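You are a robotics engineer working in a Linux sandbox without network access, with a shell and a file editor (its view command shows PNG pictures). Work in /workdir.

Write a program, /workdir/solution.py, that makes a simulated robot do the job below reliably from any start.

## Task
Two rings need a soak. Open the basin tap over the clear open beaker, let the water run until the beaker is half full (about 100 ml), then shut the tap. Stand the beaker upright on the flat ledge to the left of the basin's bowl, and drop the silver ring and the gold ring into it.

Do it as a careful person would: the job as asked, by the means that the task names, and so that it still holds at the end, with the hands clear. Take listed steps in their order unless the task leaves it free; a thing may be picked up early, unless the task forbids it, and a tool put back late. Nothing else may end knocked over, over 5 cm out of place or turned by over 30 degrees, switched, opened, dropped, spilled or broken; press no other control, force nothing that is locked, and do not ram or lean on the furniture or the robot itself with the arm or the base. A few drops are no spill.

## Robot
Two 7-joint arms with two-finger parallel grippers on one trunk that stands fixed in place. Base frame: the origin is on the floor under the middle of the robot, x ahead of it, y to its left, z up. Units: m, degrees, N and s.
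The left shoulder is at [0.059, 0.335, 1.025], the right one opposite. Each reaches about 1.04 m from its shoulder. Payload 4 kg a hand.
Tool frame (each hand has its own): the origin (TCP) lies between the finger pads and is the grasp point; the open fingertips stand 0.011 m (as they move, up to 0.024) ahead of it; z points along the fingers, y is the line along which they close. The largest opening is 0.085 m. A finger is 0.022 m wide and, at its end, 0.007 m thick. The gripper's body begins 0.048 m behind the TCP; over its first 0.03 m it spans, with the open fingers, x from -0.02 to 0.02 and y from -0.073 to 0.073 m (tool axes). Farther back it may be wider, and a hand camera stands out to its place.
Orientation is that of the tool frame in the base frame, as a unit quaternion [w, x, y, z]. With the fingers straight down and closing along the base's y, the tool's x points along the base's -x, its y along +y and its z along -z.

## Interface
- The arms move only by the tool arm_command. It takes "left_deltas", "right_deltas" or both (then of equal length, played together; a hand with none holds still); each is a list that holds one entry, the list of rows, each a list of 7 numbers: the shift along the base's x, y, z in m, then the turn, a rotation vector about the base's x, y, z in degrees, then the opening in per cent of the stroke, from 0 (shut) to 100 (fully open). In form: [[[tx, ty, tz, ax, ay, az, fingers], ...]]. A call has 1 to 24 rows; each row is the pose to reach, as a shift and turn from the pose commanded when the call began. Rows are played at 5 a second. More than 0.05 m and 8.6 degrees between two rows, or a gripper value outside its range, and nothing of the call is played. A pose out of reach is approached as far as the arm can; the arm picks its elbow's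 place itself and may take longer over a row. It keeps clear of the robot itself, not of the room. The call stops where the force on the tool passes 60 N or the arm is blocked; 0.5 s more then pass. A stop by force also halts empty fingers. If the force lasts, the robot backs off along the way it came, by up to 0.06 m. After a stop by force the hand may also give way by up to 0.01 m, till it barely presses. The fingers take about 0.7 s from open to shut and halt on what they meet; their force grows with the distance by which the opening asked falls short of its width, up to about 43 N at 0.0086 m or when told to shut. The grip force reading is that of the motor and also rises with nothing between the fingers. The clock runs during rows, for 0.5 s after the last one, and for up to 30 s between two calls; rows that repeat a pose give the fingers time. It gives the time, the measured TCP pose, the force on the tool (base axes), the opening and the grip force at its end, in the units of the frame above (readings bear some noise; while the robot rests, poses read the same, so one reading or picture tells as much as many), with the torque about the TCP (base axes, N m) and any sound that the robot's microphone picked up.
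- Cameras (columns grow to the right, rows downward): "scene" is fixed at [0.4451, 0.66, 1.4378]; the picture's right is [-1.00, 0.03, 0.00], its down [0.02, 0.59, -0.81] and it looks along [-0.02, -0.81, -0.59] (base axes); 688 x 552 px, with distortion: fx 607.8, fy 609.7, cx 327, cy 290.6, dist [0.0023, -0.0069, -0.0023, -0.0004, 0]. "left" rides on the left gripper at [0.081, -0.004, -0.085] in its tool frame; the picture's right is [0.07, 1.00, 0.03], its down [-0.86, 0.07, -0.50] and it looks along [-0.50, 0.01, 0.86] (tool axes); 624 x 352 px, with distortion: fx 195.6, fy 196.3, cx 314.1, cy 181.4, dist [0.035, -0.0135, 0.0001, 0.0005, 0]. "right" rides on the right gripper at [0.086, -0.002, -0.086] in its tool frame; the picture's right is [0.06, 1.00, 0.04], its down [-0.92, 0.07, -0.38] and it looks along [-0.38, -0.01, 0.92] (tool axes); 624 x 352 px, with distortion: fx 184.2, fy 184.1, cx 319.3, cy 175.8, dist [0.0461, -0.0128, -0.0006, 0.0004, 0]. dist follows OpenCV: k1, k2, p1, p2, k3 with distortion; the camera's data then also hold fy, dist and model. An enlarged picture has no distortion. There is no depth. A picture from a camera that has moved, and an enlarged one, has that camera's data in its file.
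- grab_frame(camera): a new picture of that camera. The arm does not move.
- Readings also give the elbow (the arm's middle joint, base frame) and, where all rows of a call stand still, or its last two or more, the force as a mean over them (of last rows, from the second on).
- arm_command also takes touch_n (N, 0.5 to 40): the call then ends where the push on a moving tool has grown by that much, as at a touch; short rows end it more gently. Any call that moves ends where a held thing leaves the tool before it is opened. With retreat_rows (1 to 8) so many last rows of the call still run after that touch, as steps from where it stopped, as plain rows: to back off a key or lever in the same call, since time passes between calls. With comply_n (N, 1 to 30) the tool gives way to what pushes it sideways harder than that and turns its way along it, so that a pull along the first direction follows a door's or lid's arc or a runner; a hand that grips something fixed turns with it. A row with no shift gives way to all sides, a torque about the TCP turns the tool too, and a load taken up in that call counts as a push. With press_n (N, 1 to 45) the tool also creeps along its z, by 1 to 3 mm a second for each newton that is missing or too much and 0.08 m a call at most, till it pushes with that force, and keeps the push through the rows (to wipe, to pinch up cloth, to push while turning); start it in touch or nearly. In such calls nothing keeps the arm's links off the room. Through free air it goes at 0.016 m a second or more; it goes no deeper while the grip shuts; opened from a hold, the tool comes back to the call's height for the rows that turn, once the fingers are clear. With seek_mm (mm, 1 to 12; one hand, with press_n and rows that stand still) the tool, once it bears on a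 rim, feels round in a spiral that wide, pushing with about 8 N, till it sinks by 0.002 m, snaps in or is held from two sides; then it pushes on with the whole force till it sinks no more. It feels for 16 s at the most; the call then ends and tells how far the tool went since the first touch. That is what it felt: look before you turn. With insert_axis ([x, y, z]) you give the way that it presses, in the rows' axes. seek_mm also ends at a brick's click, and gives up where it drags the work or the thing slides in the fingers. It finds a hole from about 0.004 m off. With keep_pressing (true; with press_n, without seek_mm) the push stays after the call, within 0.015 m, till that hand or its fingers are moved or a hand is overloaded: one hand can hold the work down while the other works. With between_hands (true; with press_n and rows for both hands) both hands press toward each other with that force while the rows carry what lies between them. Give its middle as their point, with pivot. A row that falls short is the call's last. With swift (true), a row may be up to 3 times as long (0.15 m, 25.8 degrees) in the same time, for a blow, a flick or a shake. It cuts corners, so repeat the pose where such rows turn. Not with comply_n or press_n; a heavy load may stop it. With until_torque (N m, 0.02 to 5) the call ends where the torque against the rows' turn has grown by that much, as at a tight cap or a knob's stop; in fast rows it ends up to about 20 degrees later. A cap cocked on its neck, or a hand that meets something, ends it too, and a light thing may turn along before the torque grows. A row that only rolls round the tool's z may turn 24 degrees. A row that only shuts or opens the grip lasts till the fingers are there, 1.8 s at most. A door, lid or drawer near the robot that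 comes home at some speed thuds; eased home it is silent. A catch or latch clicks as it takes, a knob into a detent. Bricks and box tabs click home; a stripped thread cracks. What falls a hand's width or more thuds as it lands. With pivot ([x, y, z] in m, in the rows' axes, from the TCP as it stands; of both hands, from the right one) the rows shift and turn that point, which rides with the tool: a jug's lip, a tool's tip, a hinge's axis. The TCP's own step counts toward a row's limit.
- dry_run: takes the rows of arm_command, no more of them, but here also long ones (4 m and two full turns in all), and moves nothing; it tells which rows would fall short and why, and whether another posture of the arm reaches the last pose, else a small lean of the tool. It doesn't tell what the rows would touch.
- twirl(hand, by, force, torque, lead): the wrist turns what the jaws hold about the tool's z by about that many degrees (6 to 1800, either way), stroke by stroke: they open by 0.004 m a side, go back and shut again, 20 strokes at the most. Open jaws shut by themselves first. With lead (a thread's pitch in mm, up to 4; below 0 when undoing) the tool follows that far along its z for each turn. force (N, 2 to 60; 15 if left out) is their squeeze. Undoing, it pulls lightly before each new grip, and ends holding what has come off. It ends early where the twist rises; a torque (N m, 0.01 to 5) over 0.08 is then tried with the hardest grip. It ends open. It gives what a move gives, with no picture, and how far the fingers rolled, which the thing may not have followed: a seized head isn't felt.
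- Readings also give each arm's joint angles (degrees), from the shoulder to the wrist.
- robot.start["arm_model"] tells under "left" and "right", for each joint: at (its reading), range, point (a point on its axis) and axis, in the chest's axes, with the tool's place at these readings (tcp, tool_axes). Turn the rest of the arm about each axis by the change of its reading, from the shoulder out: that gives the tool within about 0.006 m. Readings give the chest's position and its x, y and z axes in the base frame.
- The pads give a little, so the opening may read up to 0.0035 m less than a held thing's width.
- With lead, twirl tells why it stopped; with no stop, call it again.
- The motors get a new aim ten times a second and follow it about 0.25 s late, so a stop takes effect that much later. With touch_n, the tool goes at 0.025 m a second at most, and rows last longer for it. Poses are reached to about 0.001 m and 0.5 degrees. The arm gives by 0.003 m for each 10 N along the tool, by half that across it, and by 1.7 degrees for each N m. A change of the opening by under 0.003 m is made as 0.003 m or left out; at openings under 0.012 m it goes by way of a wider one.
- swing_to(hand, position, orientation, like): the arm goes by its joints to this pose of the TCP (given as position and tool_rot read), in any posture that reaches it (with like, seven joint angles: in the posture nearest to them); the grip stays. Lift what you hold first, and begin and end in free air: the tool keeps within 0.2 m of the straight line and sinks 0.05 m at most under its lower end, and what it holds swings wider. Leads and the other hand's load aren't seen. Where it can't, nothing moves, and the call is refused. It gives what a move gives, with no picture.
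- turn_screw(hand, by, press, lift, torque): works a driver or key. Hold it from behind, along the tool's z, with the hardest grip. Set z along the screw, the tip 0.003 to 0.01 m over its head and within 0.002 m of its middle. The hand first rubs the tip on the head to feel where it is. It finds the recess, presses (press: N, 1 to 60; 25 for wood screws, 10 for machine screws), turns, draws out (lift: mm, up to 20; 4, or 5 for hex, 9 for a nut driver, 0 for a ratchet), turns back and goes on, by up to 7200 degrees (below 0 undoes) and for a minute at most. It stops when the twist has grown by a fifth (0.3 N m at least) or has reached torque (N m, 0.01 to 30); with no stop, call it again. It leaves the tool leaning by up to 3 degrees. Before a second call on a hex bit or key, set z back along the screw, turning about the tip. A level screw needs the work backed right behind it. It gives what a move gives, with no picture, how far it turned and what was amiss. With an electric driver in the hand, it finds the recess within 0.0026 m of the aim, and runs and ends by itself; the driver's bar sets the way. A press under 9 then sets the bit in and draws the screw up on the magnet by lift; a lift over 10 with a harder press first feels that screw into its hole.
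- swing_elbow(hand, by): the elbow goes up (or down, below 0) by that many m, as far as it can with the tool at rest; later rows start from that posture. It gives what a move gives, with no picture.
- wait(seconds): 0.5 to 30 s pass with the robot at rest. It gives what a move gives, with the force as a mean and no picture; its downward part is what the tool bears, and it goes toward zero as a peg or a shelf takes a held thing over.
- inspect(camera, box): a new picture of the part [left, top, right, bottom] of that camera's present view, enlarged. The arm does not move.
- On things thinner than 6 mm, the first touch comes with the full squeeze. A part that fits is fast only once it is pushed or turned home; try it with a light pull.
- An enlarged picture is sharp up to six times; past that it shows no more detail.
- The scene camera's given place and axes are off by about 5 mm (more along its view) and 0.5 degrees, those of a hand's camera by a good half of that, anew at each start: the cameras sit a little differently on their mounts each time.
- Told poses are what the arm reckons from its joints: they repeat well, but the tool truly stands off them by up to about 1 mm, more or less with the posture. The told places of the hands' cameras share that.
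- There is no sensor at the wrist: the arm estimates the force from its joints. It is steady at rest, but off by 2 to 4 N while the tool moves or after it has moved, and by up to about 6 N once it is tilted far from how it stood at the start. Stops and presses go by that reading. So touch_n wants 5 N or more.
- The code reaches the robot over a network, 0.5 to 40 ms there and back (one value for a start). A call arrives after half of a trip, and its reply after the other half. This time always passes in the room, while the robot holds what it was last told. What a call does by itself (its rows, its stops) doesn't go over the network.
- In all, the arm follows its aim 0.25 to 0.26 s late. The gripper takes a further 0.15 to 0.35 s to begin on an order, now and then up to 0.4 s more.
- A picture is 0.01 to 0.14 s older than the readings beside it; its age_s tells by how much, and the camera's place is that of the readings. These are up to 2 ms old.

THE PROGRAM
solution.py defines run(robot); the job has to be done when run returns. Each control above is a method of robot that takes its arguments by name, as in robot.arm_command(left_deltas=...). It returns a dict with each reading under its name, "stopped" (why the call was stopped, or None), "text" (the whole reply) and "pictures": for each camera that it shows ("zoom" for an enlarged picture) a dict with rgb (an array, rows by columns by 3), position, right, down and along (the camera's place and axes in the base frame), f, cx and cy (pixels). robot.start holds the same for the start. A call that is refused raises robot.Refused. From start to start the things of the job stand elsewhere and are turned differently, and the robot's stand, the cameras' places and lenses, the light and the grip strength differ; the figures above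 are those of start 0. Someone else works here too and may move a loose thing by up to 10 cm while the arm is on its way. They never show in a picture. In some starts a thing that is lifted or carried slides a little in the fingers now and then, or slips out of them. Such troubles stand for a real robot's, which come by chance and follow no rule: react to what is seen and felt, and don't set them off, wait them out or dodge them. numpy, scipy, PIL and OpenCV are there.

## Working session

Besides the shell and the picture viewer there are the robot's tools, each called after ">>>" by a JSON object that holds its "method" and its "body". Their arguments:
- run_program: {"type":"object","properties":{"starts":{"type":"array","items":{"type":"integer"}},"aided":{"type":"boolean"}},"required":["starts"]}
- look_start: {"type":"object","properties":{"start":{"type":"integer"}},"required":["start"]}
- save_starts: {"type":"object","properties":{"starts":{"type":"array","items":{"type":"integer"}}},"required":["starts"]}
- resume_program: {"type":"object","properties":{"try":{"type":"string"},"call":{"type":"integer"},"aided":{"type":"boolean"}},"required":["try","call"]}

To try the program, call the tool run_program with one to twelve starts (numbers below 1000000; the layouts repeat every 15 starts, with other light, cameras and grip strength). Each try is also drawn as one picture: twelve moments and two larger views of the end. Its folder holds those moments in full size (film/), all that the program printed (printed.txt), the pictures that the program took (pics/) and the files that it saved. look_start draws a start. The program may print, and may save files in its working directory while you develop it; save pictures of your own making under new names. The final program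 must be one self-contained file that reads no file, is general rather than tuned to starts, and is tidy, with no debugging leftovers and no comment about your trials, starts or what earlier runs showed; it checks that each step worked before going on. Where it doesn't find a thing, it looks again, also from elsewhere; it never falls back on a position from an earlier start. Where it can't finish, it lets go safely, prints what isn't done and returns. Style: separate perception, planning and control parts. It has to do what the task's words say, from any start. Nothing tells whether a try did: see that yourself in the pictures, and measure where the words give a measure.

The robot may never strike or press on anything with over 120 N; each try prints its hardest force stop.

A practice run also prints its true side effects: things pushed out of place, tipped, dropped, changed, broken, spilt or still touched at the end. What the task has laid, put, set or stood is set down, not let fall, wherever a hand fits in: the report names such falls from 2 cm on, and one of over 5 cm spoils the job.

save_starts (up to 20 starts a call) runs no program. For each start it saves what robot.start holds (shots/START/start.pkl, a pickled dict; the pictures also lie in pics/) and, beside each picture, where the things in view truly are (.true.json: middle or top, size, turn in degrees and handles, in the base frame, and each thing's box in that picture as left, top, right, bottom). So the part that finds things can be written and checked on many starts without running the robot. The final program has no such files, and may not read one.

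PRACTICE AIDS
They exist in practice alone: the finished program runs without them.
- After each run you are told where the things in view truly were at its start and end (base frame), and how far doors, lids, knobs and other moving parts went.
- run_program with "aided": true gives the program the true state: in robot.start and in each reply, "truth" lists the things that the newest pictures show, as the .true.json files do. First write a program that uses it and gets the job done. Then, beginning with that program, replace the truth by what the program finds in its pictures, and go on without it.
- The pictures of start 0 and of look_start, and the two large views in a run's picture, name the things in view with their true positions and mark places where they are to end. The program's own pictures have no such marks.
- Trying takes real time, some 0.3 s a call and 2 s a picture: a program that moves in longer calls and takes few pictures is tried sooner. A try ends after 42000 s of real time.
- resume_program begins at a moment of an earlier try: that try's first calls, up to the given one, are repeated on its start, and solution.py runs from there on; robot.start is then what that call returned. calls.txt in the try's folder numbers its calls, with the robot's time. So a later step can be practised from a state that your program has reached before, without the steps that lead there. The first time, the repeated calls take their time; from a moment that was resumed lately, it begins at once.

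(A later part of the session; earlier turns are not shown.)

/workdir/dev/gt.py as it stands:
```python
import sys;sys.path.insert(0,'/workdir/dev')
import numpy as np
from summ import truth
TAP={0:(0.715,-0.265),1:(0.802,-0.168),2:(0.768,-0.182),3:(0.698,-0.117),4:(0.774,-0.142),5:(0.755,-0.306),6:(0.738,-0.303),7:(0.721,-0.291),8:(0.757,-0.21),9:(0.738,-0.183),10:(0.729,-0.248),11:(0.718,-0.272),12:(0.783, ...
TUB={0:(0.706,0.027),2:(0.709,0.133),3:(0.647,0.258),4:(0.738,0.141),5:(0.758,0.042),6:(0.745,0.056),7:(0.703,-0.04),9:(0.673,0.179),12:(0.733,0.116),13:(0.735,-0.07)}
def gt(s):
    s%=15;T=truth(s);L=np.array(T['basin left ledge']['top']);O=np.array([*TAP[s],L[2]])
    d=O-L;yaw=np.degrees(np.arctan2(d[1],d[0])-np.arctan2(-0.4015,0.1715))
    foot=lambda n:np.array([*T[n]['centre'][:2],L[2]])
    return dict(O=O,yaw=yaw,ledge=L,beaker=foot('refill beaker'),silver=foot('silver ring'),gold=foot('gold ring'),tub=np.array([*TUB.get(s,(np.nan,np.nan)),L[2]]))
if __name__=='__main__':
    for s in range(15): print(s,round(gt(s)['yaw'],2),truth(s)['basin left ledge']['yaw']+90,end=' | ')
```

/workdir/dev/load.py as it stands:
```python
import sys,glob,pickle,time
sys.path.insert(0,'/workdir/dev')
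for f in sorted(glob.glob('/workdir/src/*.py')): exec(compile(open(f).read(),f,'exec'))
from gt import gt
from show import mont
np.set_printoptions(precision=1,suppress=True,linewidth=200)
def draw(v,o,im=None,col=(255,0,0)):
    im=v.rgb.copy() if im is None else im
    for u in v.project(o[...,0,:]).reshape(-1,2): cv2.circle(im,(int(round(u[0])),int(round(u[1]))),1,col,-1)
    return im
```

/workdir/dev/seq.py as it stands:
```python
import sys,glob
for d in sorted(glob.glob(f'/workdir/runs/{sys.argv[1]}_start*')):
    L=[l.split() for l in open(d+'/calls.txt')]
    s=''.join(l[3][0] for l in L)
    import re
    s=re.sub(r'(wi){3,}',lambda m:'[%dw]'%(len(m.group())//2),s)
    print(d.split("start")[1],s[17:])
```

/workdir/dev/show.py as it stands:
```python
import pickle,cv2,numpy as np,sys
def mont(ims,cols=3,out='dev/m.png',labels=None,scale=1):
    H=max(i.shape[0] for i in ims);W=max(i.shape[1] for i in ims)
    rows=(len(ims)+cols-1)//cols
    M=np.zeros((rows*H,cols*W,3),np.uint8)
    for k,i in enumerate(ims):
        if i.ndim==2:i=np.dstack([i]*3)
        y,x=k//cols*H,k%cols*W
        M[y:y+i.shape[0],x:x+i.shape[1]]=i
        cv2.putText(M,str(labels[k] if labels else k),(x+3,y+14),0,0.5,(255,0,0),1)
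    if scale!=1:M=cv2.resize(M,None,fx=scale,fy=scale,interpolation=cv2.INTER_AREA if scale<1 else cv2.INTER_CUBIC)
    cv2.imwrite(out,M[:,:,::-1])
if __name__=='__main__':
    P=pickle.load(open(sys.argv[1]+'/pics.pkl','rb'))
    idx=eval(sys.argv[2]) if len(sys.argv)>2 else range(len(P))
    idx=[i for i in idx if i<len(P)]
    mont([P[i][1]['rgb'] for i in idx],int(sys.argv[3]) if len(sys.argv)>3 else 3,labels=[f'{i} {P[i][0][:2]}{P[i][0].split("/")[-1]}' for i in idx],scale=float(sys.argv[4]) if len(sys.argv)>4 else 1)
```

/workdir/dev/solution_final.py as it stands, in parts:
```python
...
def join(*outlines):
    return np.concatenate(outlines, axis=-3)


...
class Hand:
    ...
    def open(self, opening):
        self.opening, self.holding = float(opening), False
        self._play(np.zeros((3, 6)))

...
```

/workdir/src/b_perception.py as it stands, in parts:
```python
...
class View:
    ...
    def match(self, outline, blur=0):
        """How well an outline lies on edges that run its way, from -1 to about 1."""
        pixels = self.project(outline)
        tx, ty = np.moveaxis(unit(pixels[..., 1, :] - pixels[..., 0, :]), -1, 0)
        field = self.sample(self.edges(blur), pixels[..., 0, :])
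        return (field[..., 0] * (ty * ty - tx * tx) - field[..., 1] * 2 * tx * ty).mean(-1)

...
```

```bash
cd /workdir && cp solution.py dev/solution_final.py; python dev/verify.py 022; python dev/seq.py 022
```

```text
start164 score 0.99 level 48.5 mm = 50% of capacity 52 zooms 
164 aaiaiaiaaaaiaiaiaiaiiaiaaaaa[11w]aiawiaaaaaiaiaiaiaiaaaaaaiaiaiggaaiaiaaaaaaiaiiaaaiaaaiaiggaaiaiaaaaaaiaiiaaaiaaaai
```

View /workdir/dev/m.png

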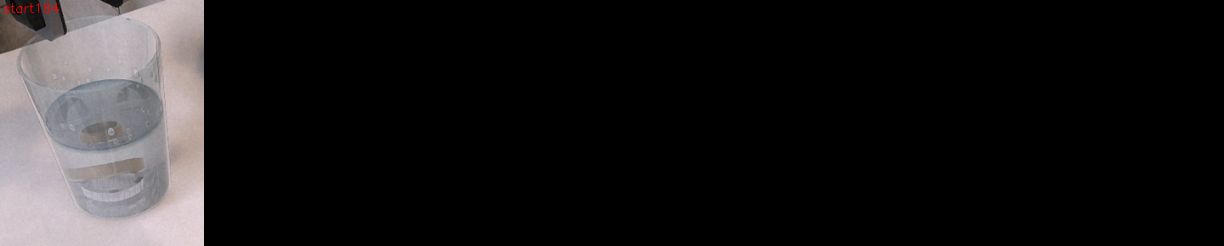

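>>> {"method": "run_program", "body": {"starts": [300,301,302,303,304,305,306,307,308,309,310,311]}}

```text
start 300: the program ran to its end; ended at 211 s after 147 calls; force stops 0; side effects: none; picture: runs/023_start300/film.png
truly, at the start (base frame, m): refill beaker middle [0.551, 0.053, 0.867], turned 6.0 degrees; basin left ledge top [0.569, 0.147, 0.827], turned -94.0 degrees; silver ring middle [0.521, 0.214, 0.831], turned -87.0 degrees; gold ring middle [0.565, 0.174, 0.831], turned -87.0 degrees; basin tap middle [0.685, -0.249, 0.932], turned to -0.0 degrees (shut 0.0, open 28.0); black tub lid middle [0.706, 0.027, 0.943], turned -94.0 degrees; basin tap heat control middle [0.715, -0.265, 0.913], turned to -24.0 degrees (shut -45.0, open 45.0); tooth mug middle [0.73, -0.159, 0.88], turned -111.0 degrees; ribbed black tub middle [0.706, 0.027, 0.881], turned -94.0 degrees; soap dispenser pump middle [0.649, -0.463, 0.989], slid to -0.0 (shut 0.0, open 0.013); basin plug middle [0.698, -0.322, 0.838], turned -51.0 degrees
truly, at the end (base frame, m): refill beaker middle [0.567, 0.087, 0.867], turned 8.0 degrees; basin left ledge top [0.569, 0.147, 0.827], turned -94.0 degrees; gold ring middle [0.58, 0.083, 0.835], turned 148.0 degrees; basin tap middle [0.685, -0.249, 0.932], turned to -0.0 degrees (shut 0.0, open 28.0); tooth mug middle [0.73, -0.159, 0.88], turned -111.0 degrees; basin tap heat control middle [0.715, -0.265, 0.913], turned to -25.2 degrees (shut -45.0, open 45.0); black tub lid middle [0.706, 0.027, 0.943], turned -94.0 degrees; ribbed black tub middle [0.706, 0.027, 0.881], turned -94.0 degrees; basin plug middle [0.698, -0.322, 0.838], turned -51.0 degrees; soap dispenser pump middle [0.649, -0.463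, 0.989], slid to -0.0 (shut 0.0, open 0.013); soap dispenser middle [0.648, -0.475, 0.898], turned 175.0 degrees
truly, parts that move: basin tap turns from 0 (shut) to 28 (open) degrees: -0 at the start, -0 to 3.4 on the way, -0 at the end; basin tap heat control turns from -45 (shut) to 45 (open) degrees: -24 at the start, -25.2 to -24 on the way, -25.2 at the end; soap dispenser pump slides from 0 (shut) to 13 (open) mm: -0 at the start, -0 to -0 on the way, -0 at the end

start 301: the program ran to its end; ended at 230 s after 165 calls; force stops 0; side effects: none; picture: runs/023_start301/film.png
truly, at the start (base frame, m): refill beaker middle [0.592, 0.13, 0.879], turned 11.0 degrees; basin left ledge top [0.592, 0.215, 0.839], turned -85.0 degrees; silver ring middle [0.555, 0.263, 0.843], turned -53.0 degrees; gold ring middle [0.638, 0.291, 0.843], turned -79.0 degrees; hanging caddy middle [0.751, 0.486, 1.222], turned -85.0 degrees; black tub lid middle [0.754, 0.108, 0.955], turned -69.0 degrees
truly, at the end (base frame, m): refill beaker middle [0.609, 0.179, 0.879], turned 12.0 degrees; basin left ledge top [0.592, 0.215, 0.839], turned -85.0 degrees; gold ring middle [0.6, 0.183, 0.851], turned -48.0 degrees; tooth mug middle [0.765, -0.043, 0.892], turned -118.0 degrees; basin tap middle [0.769, -0.157, 0.944], turned to -0.0 degrees (shut 0.0, open 28.0); black tub lid middle [0.754, 0.108, 0.955], turned -69.0 degrees; basin tap heat control middle [0.802, -0.168, 0.925], turned to -25.0 degrees (shut -45.0, open 45.0); ribbed black tub middle [0.754, 0.108, 0.893], turned -69.0 degrees; basin plug middle [0.805, -0.236, 0.85], turned -143.0 degrees; hanging caddy middle [0.751, 0.486, 1.222], turned -85.0 degrees; soap dispenser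 middle [0.822, -0.322, 0.91], turned 156.0 degrees
truly, parts that move: basin tap turns from 0 (shut) to 28 (open) degrees: -0 at the start, -0 to 3.2 on the way, -0 at the end; basin tap heat control turns from -45 (shut) to 45 (open) degrees: -24 at the start, -25 to -24 on the way, -25 at the end; soap dispenser pump slides from 0 (shut) to 13 (open) mm: -0 at the start, -0 to -0 on the way, -0 at the end

start 302: the program ran to its end; ended at 216 s after 156 calls; force stops 0; side effects: none; picture: runs/023_start302/film.png
truly, at the start (base frame, m): refill beaker middle [0.591, 0.173, 0.876], turned 178.0 degrees; basin left ledge top [0.549, 0.196, 0.836], turned -83.0 degrees; silver ring middle [0.494, 0.201, 0.84], turned 78.0 degrees; gold ring middle [0.594, 0.285, 0.84], turned -93.0 degrees; hanging caddy middle [0.701, 0.471, 1.219], turned -83.0 degrees; basin tap middle [0.735, -0.172, 0.941], turned to -0.0 degrees (shut 0.0, open 28.0); black tub lid middle [0.709, 0.133, 0.952], turned -92.0 degrees
truly, at the end (base frame, m): refill beaker middle [0.571, 0.138, 0.876], turned -138.0 degrees; basin left ledge top [0.549, 0.196, 0.836], turned -83.0 degrees; gold ring middle [0.567, 0.134, 0.844], turned -96.0 degrees; basin tap middle [0.735, -0.172, 0.941], turned to -0.0 degrees (shut 0.0, open 28.0); tooth mug middle [0.739, -0.063, 0.888], turned -63.0 degrees; basin tap heat control middle [0.768, -0.182, 0.922], turned to -23.2 degrees (shut -45.0, open 45.0); black tub lid middle [0.709, 0.133, 0.952], turned -92.0 degrees; ribbed black tub middle [0.709, 0.133, 0.89], turned -92.0 degrees; basin plug middle [0.767, -0.239, 0.847], turned -56.0 degrees; soap dispenser pump middle [0.796, -0.32, 0.998], slid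 to -0.0 (shut 0.0, open 0.013); hanging caddy middle [0.701, 0.471, 1.219], turned -83.0 degrees; soap dispenser middle [0.798, -0.331, 0.906], turned -165.0 degrees
truly, parts that move: basin tap turns from 0 (shut) to 28 (open) degrees: -0 at the start, -0 to 3 on the way, -0 at the end; basin tap heat control turns from -45 (shut) to 45 (open) degrees: -24 at the start, -24 to -23.2 on the way, -23.2 at the end; soap dispenser pump slides from 0 (shut) to 13 (open) mm: -0 at the start, -0 to -0 on the way, -0 at the end

start 303: the program ran to its end; ended at 236 s after 175 calls; force stops 0; side effects: none; picture: runs/023_start303/film.png
truly, at the start (base frame, m): refill beaker middle [0.547, 0.175, 0.864], turned -72.0 degrees; basin left ledge top [0.489, 0.267, 0.824], turned -85.0 degrees; silver ring middle [0.456, 0.341, 0.828], turned 2.0 degrees; gold ring middle [0.536, 0.281, 0.828], turned -139.0 degrees; basin tap middle [0.665, -0.106, 0.929], turned to -0.0 degrees (shut 0.0, open 28.0); black tub lid middle [0.647, 0.258, 0.94], turned -57.0 degrees; tooth mug middle [0.649, 0.019, 0.876], turned -93.0 degrees; hanging caddy middle [0.65, 0.538, 1.207], turned -85.0 degrees; basin tap heat control middle [0.698, -0.117, 0.91], turned to -24.0 degrees (shut -45.0, open 45.0); ribbed black tub middle [0.647, 0.258, 0.878], turned -57.0 degrees; soap dispenser pump middle [0.664, -0.304, 0.986], slid to -0.0 (shut 0.0, open 0.013)
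truly, at the end (base frame, m): refill beaker middle [0.466, 0.206, 0.864], turned -52.0 degrees; basin left ledge top [0.489, 0.267, 0.824], turned -85.0 degrees; gold ring middle [0.477, 0.203, 0.832], turned 159.0 degrees; tooth mug middle [0.649, 0.019, 0.876], turned -93.0 degrees; basin tap middle [0.665, -0.106, 0.929], turned to -0.0 degrees (shut 0.0, open 28.0); basin tap heat control middle [0.698, -0.117, 0.91], turned to -24.1 degrees (shut -45.0, open 45.0); basin plug middle [0.682, -0.197, 0.835], turned -85.0 degrees; black tub lid middle [0.647, 0.258, 0.94], turned -57.0 degrees; ribbed black tub middle [0.647, 0.258, 0.878], turned -57.0 degrees; soap dispenser pump middle [0.664, -0.304, 0.986], slid to -0.0 (shut 0.0, open 0.013); hanging caddy middle [0.65, 0.538, 1.207], turned -85.0 degrees; soap dispenser middle [0.673, -0.311, 0.894], turned -130.0 degrees
truly, parts that move: basin tap turns from 0 (shut) to 28 (open) degrees: -0 at the start, -0 to 2.8 on the way, -0 at the end; basin tap heat control turns from -45 (shut) to 45 (open) degrees: -24 at the start, -24.4 to -23.9 on the way, -24.1 at the end; soap dispenser pump slides from 0 (shut) to 13 (open) mm: -0 at the start, -0 to -0 on the way, -0 at the end

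start 304: the program ran to its end; ended at 214 s after 154 calls; force stops 0; side effects: none; picture: runs/023_start304/film.png
truly, at the start (base frame, m): refill beaker middle [0.615, 0.176, 0.869], turned 51.0 degrees; basin left ledge top [0.577, 0.248, 0.829], turned -86.0 degrees; silver ring middle [0.555, 0.35, 0.833], turned 16.0 degrees; gold ring middle [0.65, 0.287, 0.833], turned 57.0 degrees; basin tap middle [0.742, -0.13, 0.934], turned to -0.0 degrees (shut 0.0, open 28.0)
truly, at the end (base frame, m): refill beaker middle [0.565, 0.227, 0.869], turned 82.0 degrees; basin left ledge top [0.577, 0.248, 0.829], turned -86.0 degrees; gold ring middle [0.56, 0.227, 0.843], turned 29.0 degrees; basin tap middle [0.742, -0.13, 0.934], turned to -0.0 degrees (shut 0.0, open 28.0); tooth mug middle [0.764, -0.026, 0.881], turned -40.0 degrees; basin tap heat control middle [0.774, -0.142, 0.915], turned to -24.1 degrees (shut -45.0, open 45.0); black tub lid middle [0.738, 0.141, 0.945], turned -114.0 degrees; ribbed black tub middle [0.738, 0.141, 0.883], turned -114.0 degrees; basin plug middle [0.754, -0.214, 0.84], turned -132.0 degrees; soap dispenser pump middle [0.754, -0.318, 0.991], slid to -0.0 (shut 0.0, open 0.013); hanging caddy middle [0.746, 0.514, 1.212], turned -86.0 degrees; soap dispenser middle [0.754, -0.329, 0.899], turned -177.0 degrees
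truly, parts that move: basin tap turns from 0 (shut) to 28 (open) degrees: -0 at the start, -0 to 3.1 on the way, -0 at the end; basin tap heat control turns from -45 (shut) to 45 (open) degrees: -24 at the start, -24.1 to -23.7 on the way, -24.1 at the end; soap dispenser pump slides from 0 (shut) to 13 (open) mm: -0 at the start, -0 to -0 on the way, -0 at the end

start 305: the program ran to its end; ended at 242 s after 171 calls; force stops 0; side effects: none; picture: runs/023_start305/film.png
truly, at the start (base frame, m): refill beaker middle [0.581, 0.052, 0.865], turned -150.0 degrees; basin left ledge top [0.622, 0.111, 0.825], turned -95.0 degrees; silver ring middle [0.558, 0.183, 0.829], turned 109.0 degrees; gold ring middle [0.684, 0.183, 0.829], turned -144.0 degrees; black tub lid middle [0.758, 0.042, 0.941], turned -84.0 degrees; ribbed black tub middle [0.758, 0.042, 0.879], turned -84.0 degrees; hanging caddy middle [0.829, 0.347, 1.208], turned -95.0 degrees
truly, at the end (base frame, m): refill beaker middle [0.618, 0.07, 0.865], turned -157.0 degrees; basin left ledge top [0.622, 0.111, 0.825], turned -95.0 degrees; gold ring middle [0.623, 0.07, 0.838], turned -135.0 degrees; basin tap middle [0.726, -0.289, 0.93], turned to -0.0 degrees (shut 0.0, open 28.0); tooth mug middle [0.752, -0.147, 0.877], turned -61.0 degrees; basin tap heat control middle [0.755, -0.306, 0.911], turned to -24.4 degrees (shut -45.0, open 45.0); basin plug middle [0.734, -0.358, 0.836], turned -114.0 degrees; black tub lid middle [0.758, 0.042, 0.941], turned -84.0 degrees; ribbed black tub middle [0.758, 0.042, 0.879], turned -84.0 degrees; hanging caddy middle [0.829, 0.347, 1.208], turned -95.0 degrees; soap dispenser pump middle [0.704, -0.524, 0.987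], slid to -0.0 (shut 0.0, open 0.013); soap dispenser middle [0.715, -0.528, 0.895], turned -113.0 degrees
truly, parts that move: basin tap turns from 0 (shut) to 28 (open) degrees: -0 at the start, -0 to 3.5 on the way, -0 at the end; basin tap heat control turns from -45 (shut) to 45 (open) degrees: -24 at the start, -24.4 to -24 on the way, -24.4 at the end; soap dispenser pump slides from 0 (shut) to 13 (open) mm: -0 at the start, -0 to -0 on the way, -0 at the end

start 306: the program ran to its end; ended at 222 s after 163 calls; force stops 0; side effects: none; picture: runs/023_start306/film.png
truly, at the start (base frame, m): refill beaker middle [0.613, 0.032, 0.867], turned -58.0 degrees; basin left ledge top [0.597, 0.11, 0.827], turned -94.0 degrees; silver ring middle [0.53, 0.167, 0.831], turned 10.0 degrees; gold ring middle [0.609, 0.195, 0.831], turned -86.0 degrees; basin tap middle [0.708, -0.287, 0.932], turned to -0.0 degrees (shut 0.0, open 28.0); basin tap heat control middle [0.738, -0.304, 0.913], turned to -24.0 degrees (shut -45.0, open 45.0); soap dispenser pump middle [0.729, -0.46, 0.989], slid to -0.0 (shut 0.0, open 0.013); tooth mug middle [0.736, -0.14, 0.88], turned -81.0 degrees
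truly, at the end (base frame, m): refill beaker middle [0.609, 0.09, 0.867], turned -57.0 degrees; basin left ledge top [0.597, 0.11, 0.827], turned -94.0 degrees; gold ring middle [0.622, 0.09, 0.843], turned -44.0 degrees; basin tap middle [0.707, -0.288, 0.932], turned to -0.0 degrees (shut 0.0, open 28.0); tooth mug middle [0.736, -0.14, 0.88], turned -81.0 degrees; basin tap heat control middle [0.738, -0.304, 0.913], turned to -23.4 degrees (shut -45.0, open 45.0); basin plug middle [0.716, -0.357, 0.838], turned -54.0 degrees; black tub lid middle [0.745, 0.056, 0.943], turned -85.0 degrees; ribbed black tub middle [0.745, 0.056, 0.882], turned -85.0 degrees; hanging caddy middle [0.8, 0.35, 1.211], turned -94.0 degrees; soap dispenser pump middle [0.729, -0.46, 0.989], slid to -0.0 (shut 0.0, open 0.013); soap dispenser middle [0.734, -0.47, 0.898], turned -149.0 degrees
truly, parts that move: basin tap turns from 0 (shut) to 28 (open) degrees: -0 at the start, -0 to 2.5 on the way, -0 at the end; basin tap heat control turns from -45 (shut) to 45 (open) degrees: -24 at the start, -24 to -23.2 on the way, -23.4 at the end; soap dispenser pump slides from 0 (shut) to 13 (open) mm: -0 at the start, -0 to -0 on the way, -0 at the end

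start 307: the program ran to its end; ended at 211 s after 154 calls; force stops 0; side effects: none; picture: runs/023_start307/film.png
truly, at the start (base frame, m): refill beaker middle [0.53, 0.013, 0.865], turned 119.0 degrees; basin left ledge top [0.572, 0.12, 0.825], turned -93.0 degrees; silver ring middle [0.498, 0.099, 0.829], turned 106.0 degrees; gold ring middle [0.552, 0.154, 0.829], turned 65.0 degrees; basin tap middle [0.69, -0.275, 0.93], turned to -0.0 degrees (shut 0.0, open 28.0); black tub lid middle [0.703, -0.04, 0.941], turned -64.0 degrees; basin tap heat control middle [0.721, -0.291, 0.911], turned to -24.0 degrees (shut -45.0, open 45.0); ribbed black tub middle [0.703, -0.04, 0.879], turned -64.0 degrees; hanging caddy middle [0.772, 0.363, 1.208], turned -93.0 degrees; soap dispenser pump middle [0.723, -0.428, 0.987], slid to -0.0 (shut 0.0, open 0.013); tooth mug middle [0.737, -0.203, 0.878], turned -94.0 degrees
truly, at the end (base frame, m): refill beaker middle [0.604, 0.097, 0.865], turned 111.0 degrees; basin left ledge top [0.572, 0.12, 0.825], turned -93.0 degrees; gold ring middle [0.602, 0.086, 0.833], turned -22.0 degrees; basin tap middle [0.69, -0.275, 0.93], turned to -0.0 degrees (shut 0.0, open 28.0); black tub lid middle [0.703, -0.04, 0.941], turned -64.0 degrees; ribbed black tub middle [0.703, -0.04, 0.879], turned -64.0 degrees; tooth mug middle [0.737, -0.203, 0.878], turned -94.0 degrees; basin tap heat control middle [0.721, -0.291, 0.911], turned to -24.7 degrees (shut -45.0, open 45.0); soap dispenser pump middle [0.723, -0.428, 0.987], slid to -0.0 (shut 0.0, open 0.013); hanging caddy middle [0.772, 0.363, 1.208], turned -93.0 degrees; soap dispenser middle [0.728, -0.438, 0.896], turned -152.0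 degrees
truly, parts that move: basin tap turns from 0 (shut) to 28 (open) degrees: -0 at the start, -0 to 3.8 on the way, -0 at the end; basin tap heat control turns from -45 (shut) to 45 (open) degrees: -24 at the start, -24.9 to -24 on the way, -24.7 at the end; soap dispenser pump slides from 0 (shut) to 13 (open) mm: -0 at the start, -0 to -0 on the way, -0 at the end

start 308: the program ran to its end; ended at 207 s after 148 calls; force stops 0; side effects: none; picture: runs/023_start308/film.png
truly, at the start (base frame, m): refill beaker middle [0.562, 0.086, 0.874], turned -171.0 degrees; basin left ledge top [0.585, 0.191, 0.834], turned -90.0 degrees; silver ring middle [0.531, 0.272, 0.838], turned -71.0 degrees; gold ring middle [0.576, 0.298, 0.838], turned 11.0 degrees; black tub lid middle [0.722, 0.107, 0.95], turned -36.0 degrees; basin tap middle [0.726, -0.197, 0.939], turned to -0.0 degrees (shut 0.0, open 28.0); hanging caddy middle [0.769, 0.446, 1.217], turned -90.0 degrees; ribbed black tub middle [0.722, 0.107, 0.888], turned -36.0 degrees
truly, at the end (base frame, m): refill beaker middle [0.587, 0.172, 0.874], turned -170.0 degrees; basin left ledge top [0.585, 0.191, 0.834], turned -90.0 degrees; gold ring middle [0.592, 0.167, 0.849], turned 13.0 degrees; tooth mug middle [0.721, -0.053, 0.886], turned -120.0 degrees; basin tap middle [0.726, -0.197, 0.939], turned to -0.0 degrees (shut 0.0, open 28.0); basin tap heat control middle [0.757, -0.211, 0.92], turned to -23.9 degrees (shut -45.0, open 45.0); black tub lid middle [0.722, 0.107, 0.95], turned -36.0 degrees; ribbed black tub middle [0.722, 0.107, 0.888], turned -36.0 degrees; basin plug middle [0.745, -0.284, 0.845], turned -41.0 degrees; soap dispenser pump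 middle [0.747, -0.402, 0.996], slid to -0.0 (shut 0.0, open 0.013); soap dispenser middle [0.752, -0.412, 0.904], turned -155.0 degrees
truly, parts that move: basin tap turns from 0 (shut) to 28 (open) degrees: -0 at the start, -0 to 3.6 on the way, -0 at the end; basin tap heat control turns from -45 (shut) to 45 (open) degrees: -24 at the start, -24 to -23.4 on the way, -23.9 at the end; soap dispenser pump slides from 0 (shut) to 13 (open) mm: -0 at the start, -0 to -0 on the way, -0 at the end

start 309: the program ran to its end; ended at 214 s after 151 calls; force stops 0; side effects: none; picture: runs/023_start309/film.png
truly, at the start (base frame, m): refill beaker middle [0.52, 0.127, 0.861], turned 21.0 degrees; basin left ledge top [0.523, 0.198, 0.821], turned -84.0 degrees; silver ring middle [0.473, 0.285, 0.825], turned -167.0 degrees; gold ring middle [0.526, 0.248, 0.825], turned -135.0 degrees; basin tap middle [0.705, -0.173, 0.926], turned to -0.0 degrees (shut 0.0, open 28.0); basin tap heat control middle [0.738, -0.183, 0.907], turned to -24.0 degrees (shut -45.0, open 45.0); tooth mug middle [0.739, -0.091, 0.873], turned -29.0 degrees; black tub lid middle [0.673, 0.179, 0.937], turned -39.0 degrees; soap dispenser pump middle [0.735, -0.399, 0.983], slid to -0.0 (shut 0.0, open 0.013); basin plug middle [0.74, -0.252, 0.832], turned -48.0 degrees; ribbed black tub middle [0.673, 0.179, 0.875], turned -39.0 degrees
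truly, at the end (base frame, m): refill beaker middle [0.529, 0.159, 0.861], turned 22.0 degrees; basin left ledge top [0.523, 0.198, 0.821], turned -84.0 degrees; gold ring middle [0.528, 0.151, 0.834], turned -123.0 degrees; basin tap middle [0.705, -0.173, 0.926], turned to -0.0 degrees (shut 0.0, open 28.0); tooth mug middle [0.739, -0.091, 0.873], turned -29.0 degrees; basin tap heat control middle [0.738, -0.183, 0.907], turned to -24.0 degrees (shut -45.0, open 45.0); black tub lid middle [0.673, 0.179, 0.937], turned -39.0 degrees; basin plug middle [0.74, -0.252, 0.832], turned -48.0 degrees; ribbed black tub middle [0.673, 0.179, 0.875], turned -39.0 degrees; hanging caddy middle [0.68, 0.471, 1.204], turned -84.0 degrees; soap dispenser pump middle [0.735, -0.399, 0.983], slid to -0.0 (shut 0.0, open 0.013); soap dispenser middle [0.74, -0.41, 0.891], turned -157.0 degrees
truly, parts that move: basin tap turns from 0 (shut) to 28 (open) degrees: -0 at the start, -0 to 3.1 on the way, -0 at the end; basin tap heat control turns from -45 (shut) to 45 (open) degrees: -24 at the start, -24 to -23.5 on the way, -24 at the end; soap dispenser pump slides from 0 (shut) to 13 (open) mm: -0 at the start, -0 to -0 on the way, -0 at the end

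start 310: the program ran to its end; ended at 210 s after 152 calls; force stops 0; side effects: none; picture: runs/023_start310/film.png
truly, at the start (base frame, m): refill beaker middle [0.584, 0.075, 0.876], turned -148.0 degrees; basin left ledge top [0.583, 0.163, 0.836], turned -94.0 degrees; silver ring middle [0.572, 0.248, 0.84], turned 84.0 degrees; gold ring middle [0.635, 0.263, 0.84], turned 41.0 degrees; basin tap middle [0.699, -0.233, 0.941], turned to -0.0 degrees (shut 0.0, open 28.0); basin tap heat control middle [0.73, -0.249, 0.922], turned to -24.0 degrees (shut -45.0, open 45.0); black tub lid middle [0.709, 0.05, 0.952], turned -137.0 degrees; tooth mug middle [0.748, -0.14, 0.888], turned -114.0 degrees; ribbed black tub middle [0.709, 0.05, 0.89], turned -137.0 degrees; basin plug middle [0.705, -0.304, 0.847], turned -63.0 degrees; soap dispenser pump middle [0.725, -0.429, 0.998], slid to -0.0 (shut 0.0, open 0.013)
truly, at the end (base frame, m): refill beaker middle [0.584, 0.143, 0.876], turned -128.0 degrees; basin left ledge top [0.583, 0.163, 0.836], turned -94.0 degrees; gold ring middle [0.58, 0.148, 0.851], turned 0.0 degrees; basin tap middle [0.699, -0.233, 0.941], turned to -0.0 degrees (shut 0.0, open 28.0); tooth mug middle [0.748, -0.14, 0.888], turned -114.0 degrees; black tub lid middle [0.709, 0.05, 0.952], turned -137.0 degrees; basin tap heat control middle [0.73, -0.249, 0.922], turned to -23.8 degrees (shut -45.0, open 45.0); ribbed black tub middle [0.709, 0.05, 0.89], turned -137.0 degrees; basin plug middle [0.705, -0.304, 0.847], turned -63.0 degrees; hanging caddy middle [0.783, 0.406, 1.219], turned -94.0 degrees; soap dispenser middle [0.727, -0.44, 0.906], turned -170.0 degrees
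truly, parts that move: basin tap turns from 0 (shut) to 28 (open) degrees: -0 at the start, -0 to 3.1 on the way, -0 at the end; basin tap heat control turns from -45 (shut) to 45 (open) degrees: -24 at the start, -24.1 to -23.8 on the way, -23.8 at the end; soap dispenser pump slides from 0 (shut) to 13 (open) mm: -0 at the start, -0 to -0 on the way, -0 at the end

start 311: the program ran to its end; ended at 243 s after 172 calls; force stops 0; side effects: none; picture: runs/023_start311/film.png
truly, at the start (base frame, m): refill beaker middle [0.626, 0.125, 0.875], turned -104.0 degrees; basin left ledge top [0.592, 0.147, 0.835], turned -97.0 degrees; silver ring middle [0.603, 0.256, 0.839], turned -89.0 degrees; gold ring middle [0.648, 0.222, 0.839], turned -72.0 degrees; basin tap middle [0.688, -0.255, 0.94], turned to -0.0 degrees (shut 0.0, open 28.0)
truly, at the end (base frame, m): refill beaker middle [0.593, 0.127, 0.875], turned -96.0 degrees; basin left ledge top [0.592, 0.147, 0.835], turned -97.0 degrees; gold ring middle [0.581, 0.12, 0.85], turned 101.0 degrees; basin tap middle [0.688, -0.254, 0.94], turned to -0.0 degrees (shut 0.0, open 28.0); tooth mug middle [0.745, -0.12, 0.887], turned -84.0 degrees; basin tap heat control middle [0.718, -0.272, 0.921], turned to -24.9 degrees (shut -45.0, open 45.0); black tub lid middle [0.741, 0.037, 0.951], turned -77.0 degrees; ribbed black tub middle [0.741, 0.037, 0.889], turned -77.0 degrees; basin plug middle [0.708, -0.334, 0.846], turned -106.0 degrees; soap dispenser pump middle [0.655, -0.447, 0.997], slid to -0.0 (shut 0.0, open 0.013); hanging caddy middle [0.805, 0.379, 1.218], turned -97.0 degrees
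truly, parts that move: basin tap turns from 0 (shut) to 28 (open) degrees: -0 at the start, -0 to 2.9 on the way, -0 at the end; basin tap heat control turns from -45 (shut) to 45 (open) degrees: -24 at the start, -24.9 to -24 on the way, -24.9 at the end; soap dispenser pump slides from 0 (shut) to 13 (open) mm: -0 at the start, -0 to -0 on the way, -0 at the end
```

```bash
cd /workdir && cmp solution.py dev/solution_final.py && echo same; python dev/verify.py 023; python dev/seq.py 023
```

```text
same
start300 score 0.98 level 49.0 mm = 51% of capacity 51 zooms 
start301 score 0.99 level 49.3 mm = 51% of capacity 57 zooms 
start302 score 1.00 level 48.5 mm = 50% of capacity 54 zooms 
start303 score 0.82 level 47.8 mm = 49% of capacity 61 zooms 
start304 score 0.90 level 49.0 mm = 51% of capacity 53 zooms 
start305 score 0.95 level 49.3 mm = 51% of capacity 57 zooms 
start306 score 0.99 level 49.0 mm = 51% of capacity 58 zooms 
start307 score 0.93 level 48.8 mm = 50% of capacity 53 zooms 
start308 score 0.93 level 48.5 mm = 50% of capacity 51 zooms 
start309 score 1.06 level 48.3 mm = 50% of capacity 53 zooms 
start310 score 0.98 level 49.3 mm = 51% of capacity 53 zooms 
start311 score 0.97 level 48.5 mm = 50% of capacity 57 zooms 
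300 aaiaiaiaaaiaiaiaiaiiaiaaaaa[10w]aiawiaaaaaiaiaiaiaiaaaaaaiaiaiggaaiaiaaaaaaiaiiaaaiaaaiaiggaaiaiaaaaaaiaiiaaaiaaaai
301 aaiaiaiaaaiaiaiaiaiiaiaaaaa[12w]aiawiaaaaaiaiaiaiaiaaaaaaiaiaiggaaiaiaaaaaaaiaiiaaaiaaaiaiggaaiaiaaaiaiggaaiaiaaaaaaiaiiaaaiaaaai
302 aaiaiaiaaaaiaiaaiaiaiiaiaaaaa[13w]aiawiaaaaaiaiaiaiaiaaaaaaiaiaiggaaiaiaaaaaaaiaiiaaaiaaaiaiggaaiaiaaaaaaiaiiaaaiaaaai
303 aaiaiaiaaaaiaiaiaiaiiaiaaaaa[16w]aiawiaaaaaiaiaiaiaiaaaaaaiaiaiggaaiaiaaaiaiggaaiaiaaaaaaaiaiiaaaiaaaiaiggaaaiaiaaaaaaiaiiaaaiaaaai
304 aaiaiaiaaaiaiaiaiaiiaiaaaaa[12w]aiawiaaaaaiaiaiaaiaiaaaaaaiaiaiggaaiaiaaaaaaaiaiiaaaiaaaiaiggaaiaiaaaaaaaiaiiaaaiaaaai
305 aaiaiaiaaaiaiaiaiaiiaiaaaaa[4w]a[8w]aiawiaaaaaiaiaiaiaiaaaaaaiaiaiggaaiaiaaaaaaaiaiiaaaiaaaiaiggaaiaiaaaaaaaaiaiggaaiaiaaaaaaiaiiaaaiaaaai
306 aaiaiaiaaaaiaiaiaiaiiaiaaaaa[17w]aiawiaaaaaiaiaiaiaiaaaaaaiaiaiggaaiaiaaaaaaiaiiaaaiaaaiaiggaaiaiaaaaaaaiaiiaaaiaaaai
307 aaiaiaaiaiaiaaaiaiaiaiaiiaiaaaaa[4w]a[6w]aiawiaaaaaiaiaiaiaiaaaaaaiaiaiggaaiaiaaaaaaiaiiaaaiaaaiaiggaaiaiaaaaaaaiaiiaaaiaaaai
308 aaiaiaiaaaiaiaiaiaiiaiaaaaa[10w]aiawiaaaaaiaiaiaaiaiaaaaaaiaiaiggaaiaiaaaaaaiaiiaaaiaaaiaiggaaiaiaaaaaaiaiiaaaiaaaai
309 aaiaiaiaaaiaiaiaiaiiaiaaaaa[12w]aiawiaaaaaiaiaiaiaiaaaaaaiaiaiggaaiaiaaaaaaiaiiaaaiaaaiaiggaaiaiaaaaaaiaiiaaaiaaaai
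310 aaiaiaiaaaiaiaiaiaiiaiaaaaa[12w]aiawiaaaaaiaiaiaaiaiaaaaaaiaiaiggaaiaiaaaaaaiaiiaaaiaaaiaiggaaiaiaaaaaaiaiiaaaiaaaai
311 aaiaiaiaaaiaiaiaiaiiaiaaaaa[12w]aiawiaaaaaiaiaiaaiaiaaaaaaiaiaiggaaiaiaaaaaaaiaiiaaaiaaaiaiggaaiaiaaaaaaaaaiaiggaaiaiaaaaaaiaiiaaaiaaaai
```

View /workdir/dev/m.png

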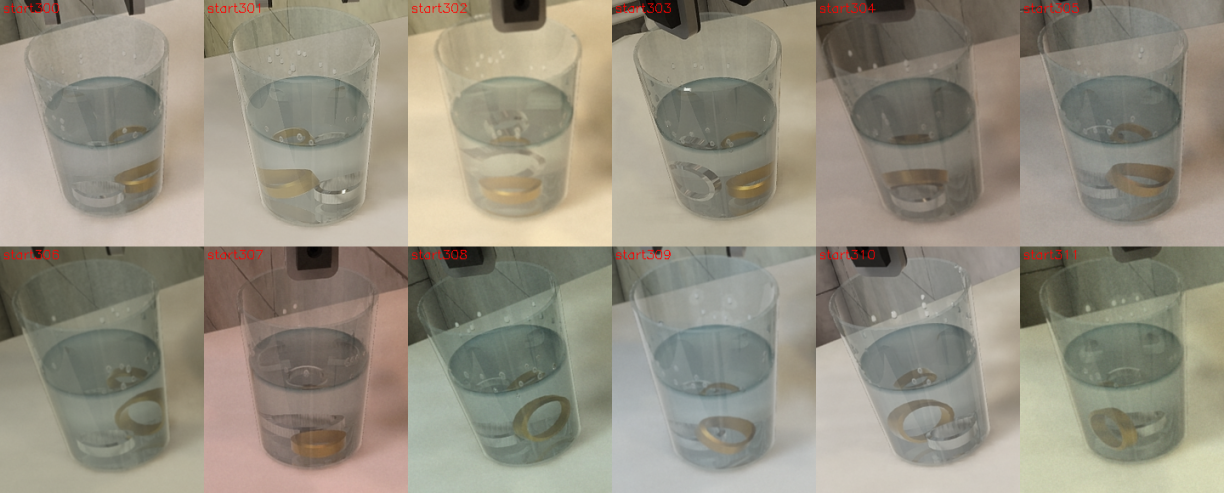

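```bash
cd /workdir && cat > dev/redo.py <<'EOF'
# calls and pictures round a repeated ring pick-up
exec(open('/workdir/dev/load.py').read())
import re,os
ims=[];lab=[]
for n in sys.argv[1:]:
    d=f'/workdir/runs/{n}';L=open(d+'/calls.txt').read().splitlines()
    s=''.join(l.split()[3][0] for l in L)
    for m in re.finditer(r'gga+iaia{5,}iaigga+iai',s):
        print(n)
        for l in L[m.start()+4:m.end()-6]: print('  ',l[:150])
        ks=[int(re.match(r'\s*(\d+)',l).group(1)) for l in L[m.start():m.end()] if l.split()[3][0]=='i']
        Zs=sorted(glob.glob(d+'/pics/*_zoom.png'));first=s[:m.start()].count('i')
        for j in (1,2,3,5):
            ims.append(cv2.imread(Zs[first+j])[...,::-1].copy());lab.append(n[4:]+' '+os.path.basename(Zs[first+j]))
mont(ims,4,labels=lab,scale=.6)
EOF
python dev/redo.py 023_start305 023_start311 020_start155
```

```text
023_start305
   132 184.2 s inspect
   133 187.1 s arm_command
   134 187.1 s inspect
   135 188.1 s arm_command
   136 191.1 s arm_command
   137 191.8 s arm_command
   138 193.9 s arm_command
   139 195.9 s arm_command
   140 197.6 s arm_command
   141 199.8 s arm_command
   142 201.7 s arm_command
   143 201.7 s inspect
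   144 203.6 s arm_command
   145 203.6 s inspect
   146 204.2 s grab_frame
023_start311
   132 188.2 s inspect
   133 191.0 s arm_command
   134 191.1 s inspect
   135 192.1 s arm_command
   136 193.0 s arm_command
   137 196.8 s arm_command
   138 197.6 s arm_command
   139 199.3 s arm_command
   140 201.2 s arm_command
   141 203.0 s arm_command
   142 205.1 s arm_command
   143 207.4 s arm_command
   144 207.5 s inspect
   145 209.4 s arm_command
   146 209.4 s inspect
   147 210.0 s grab_frame
```

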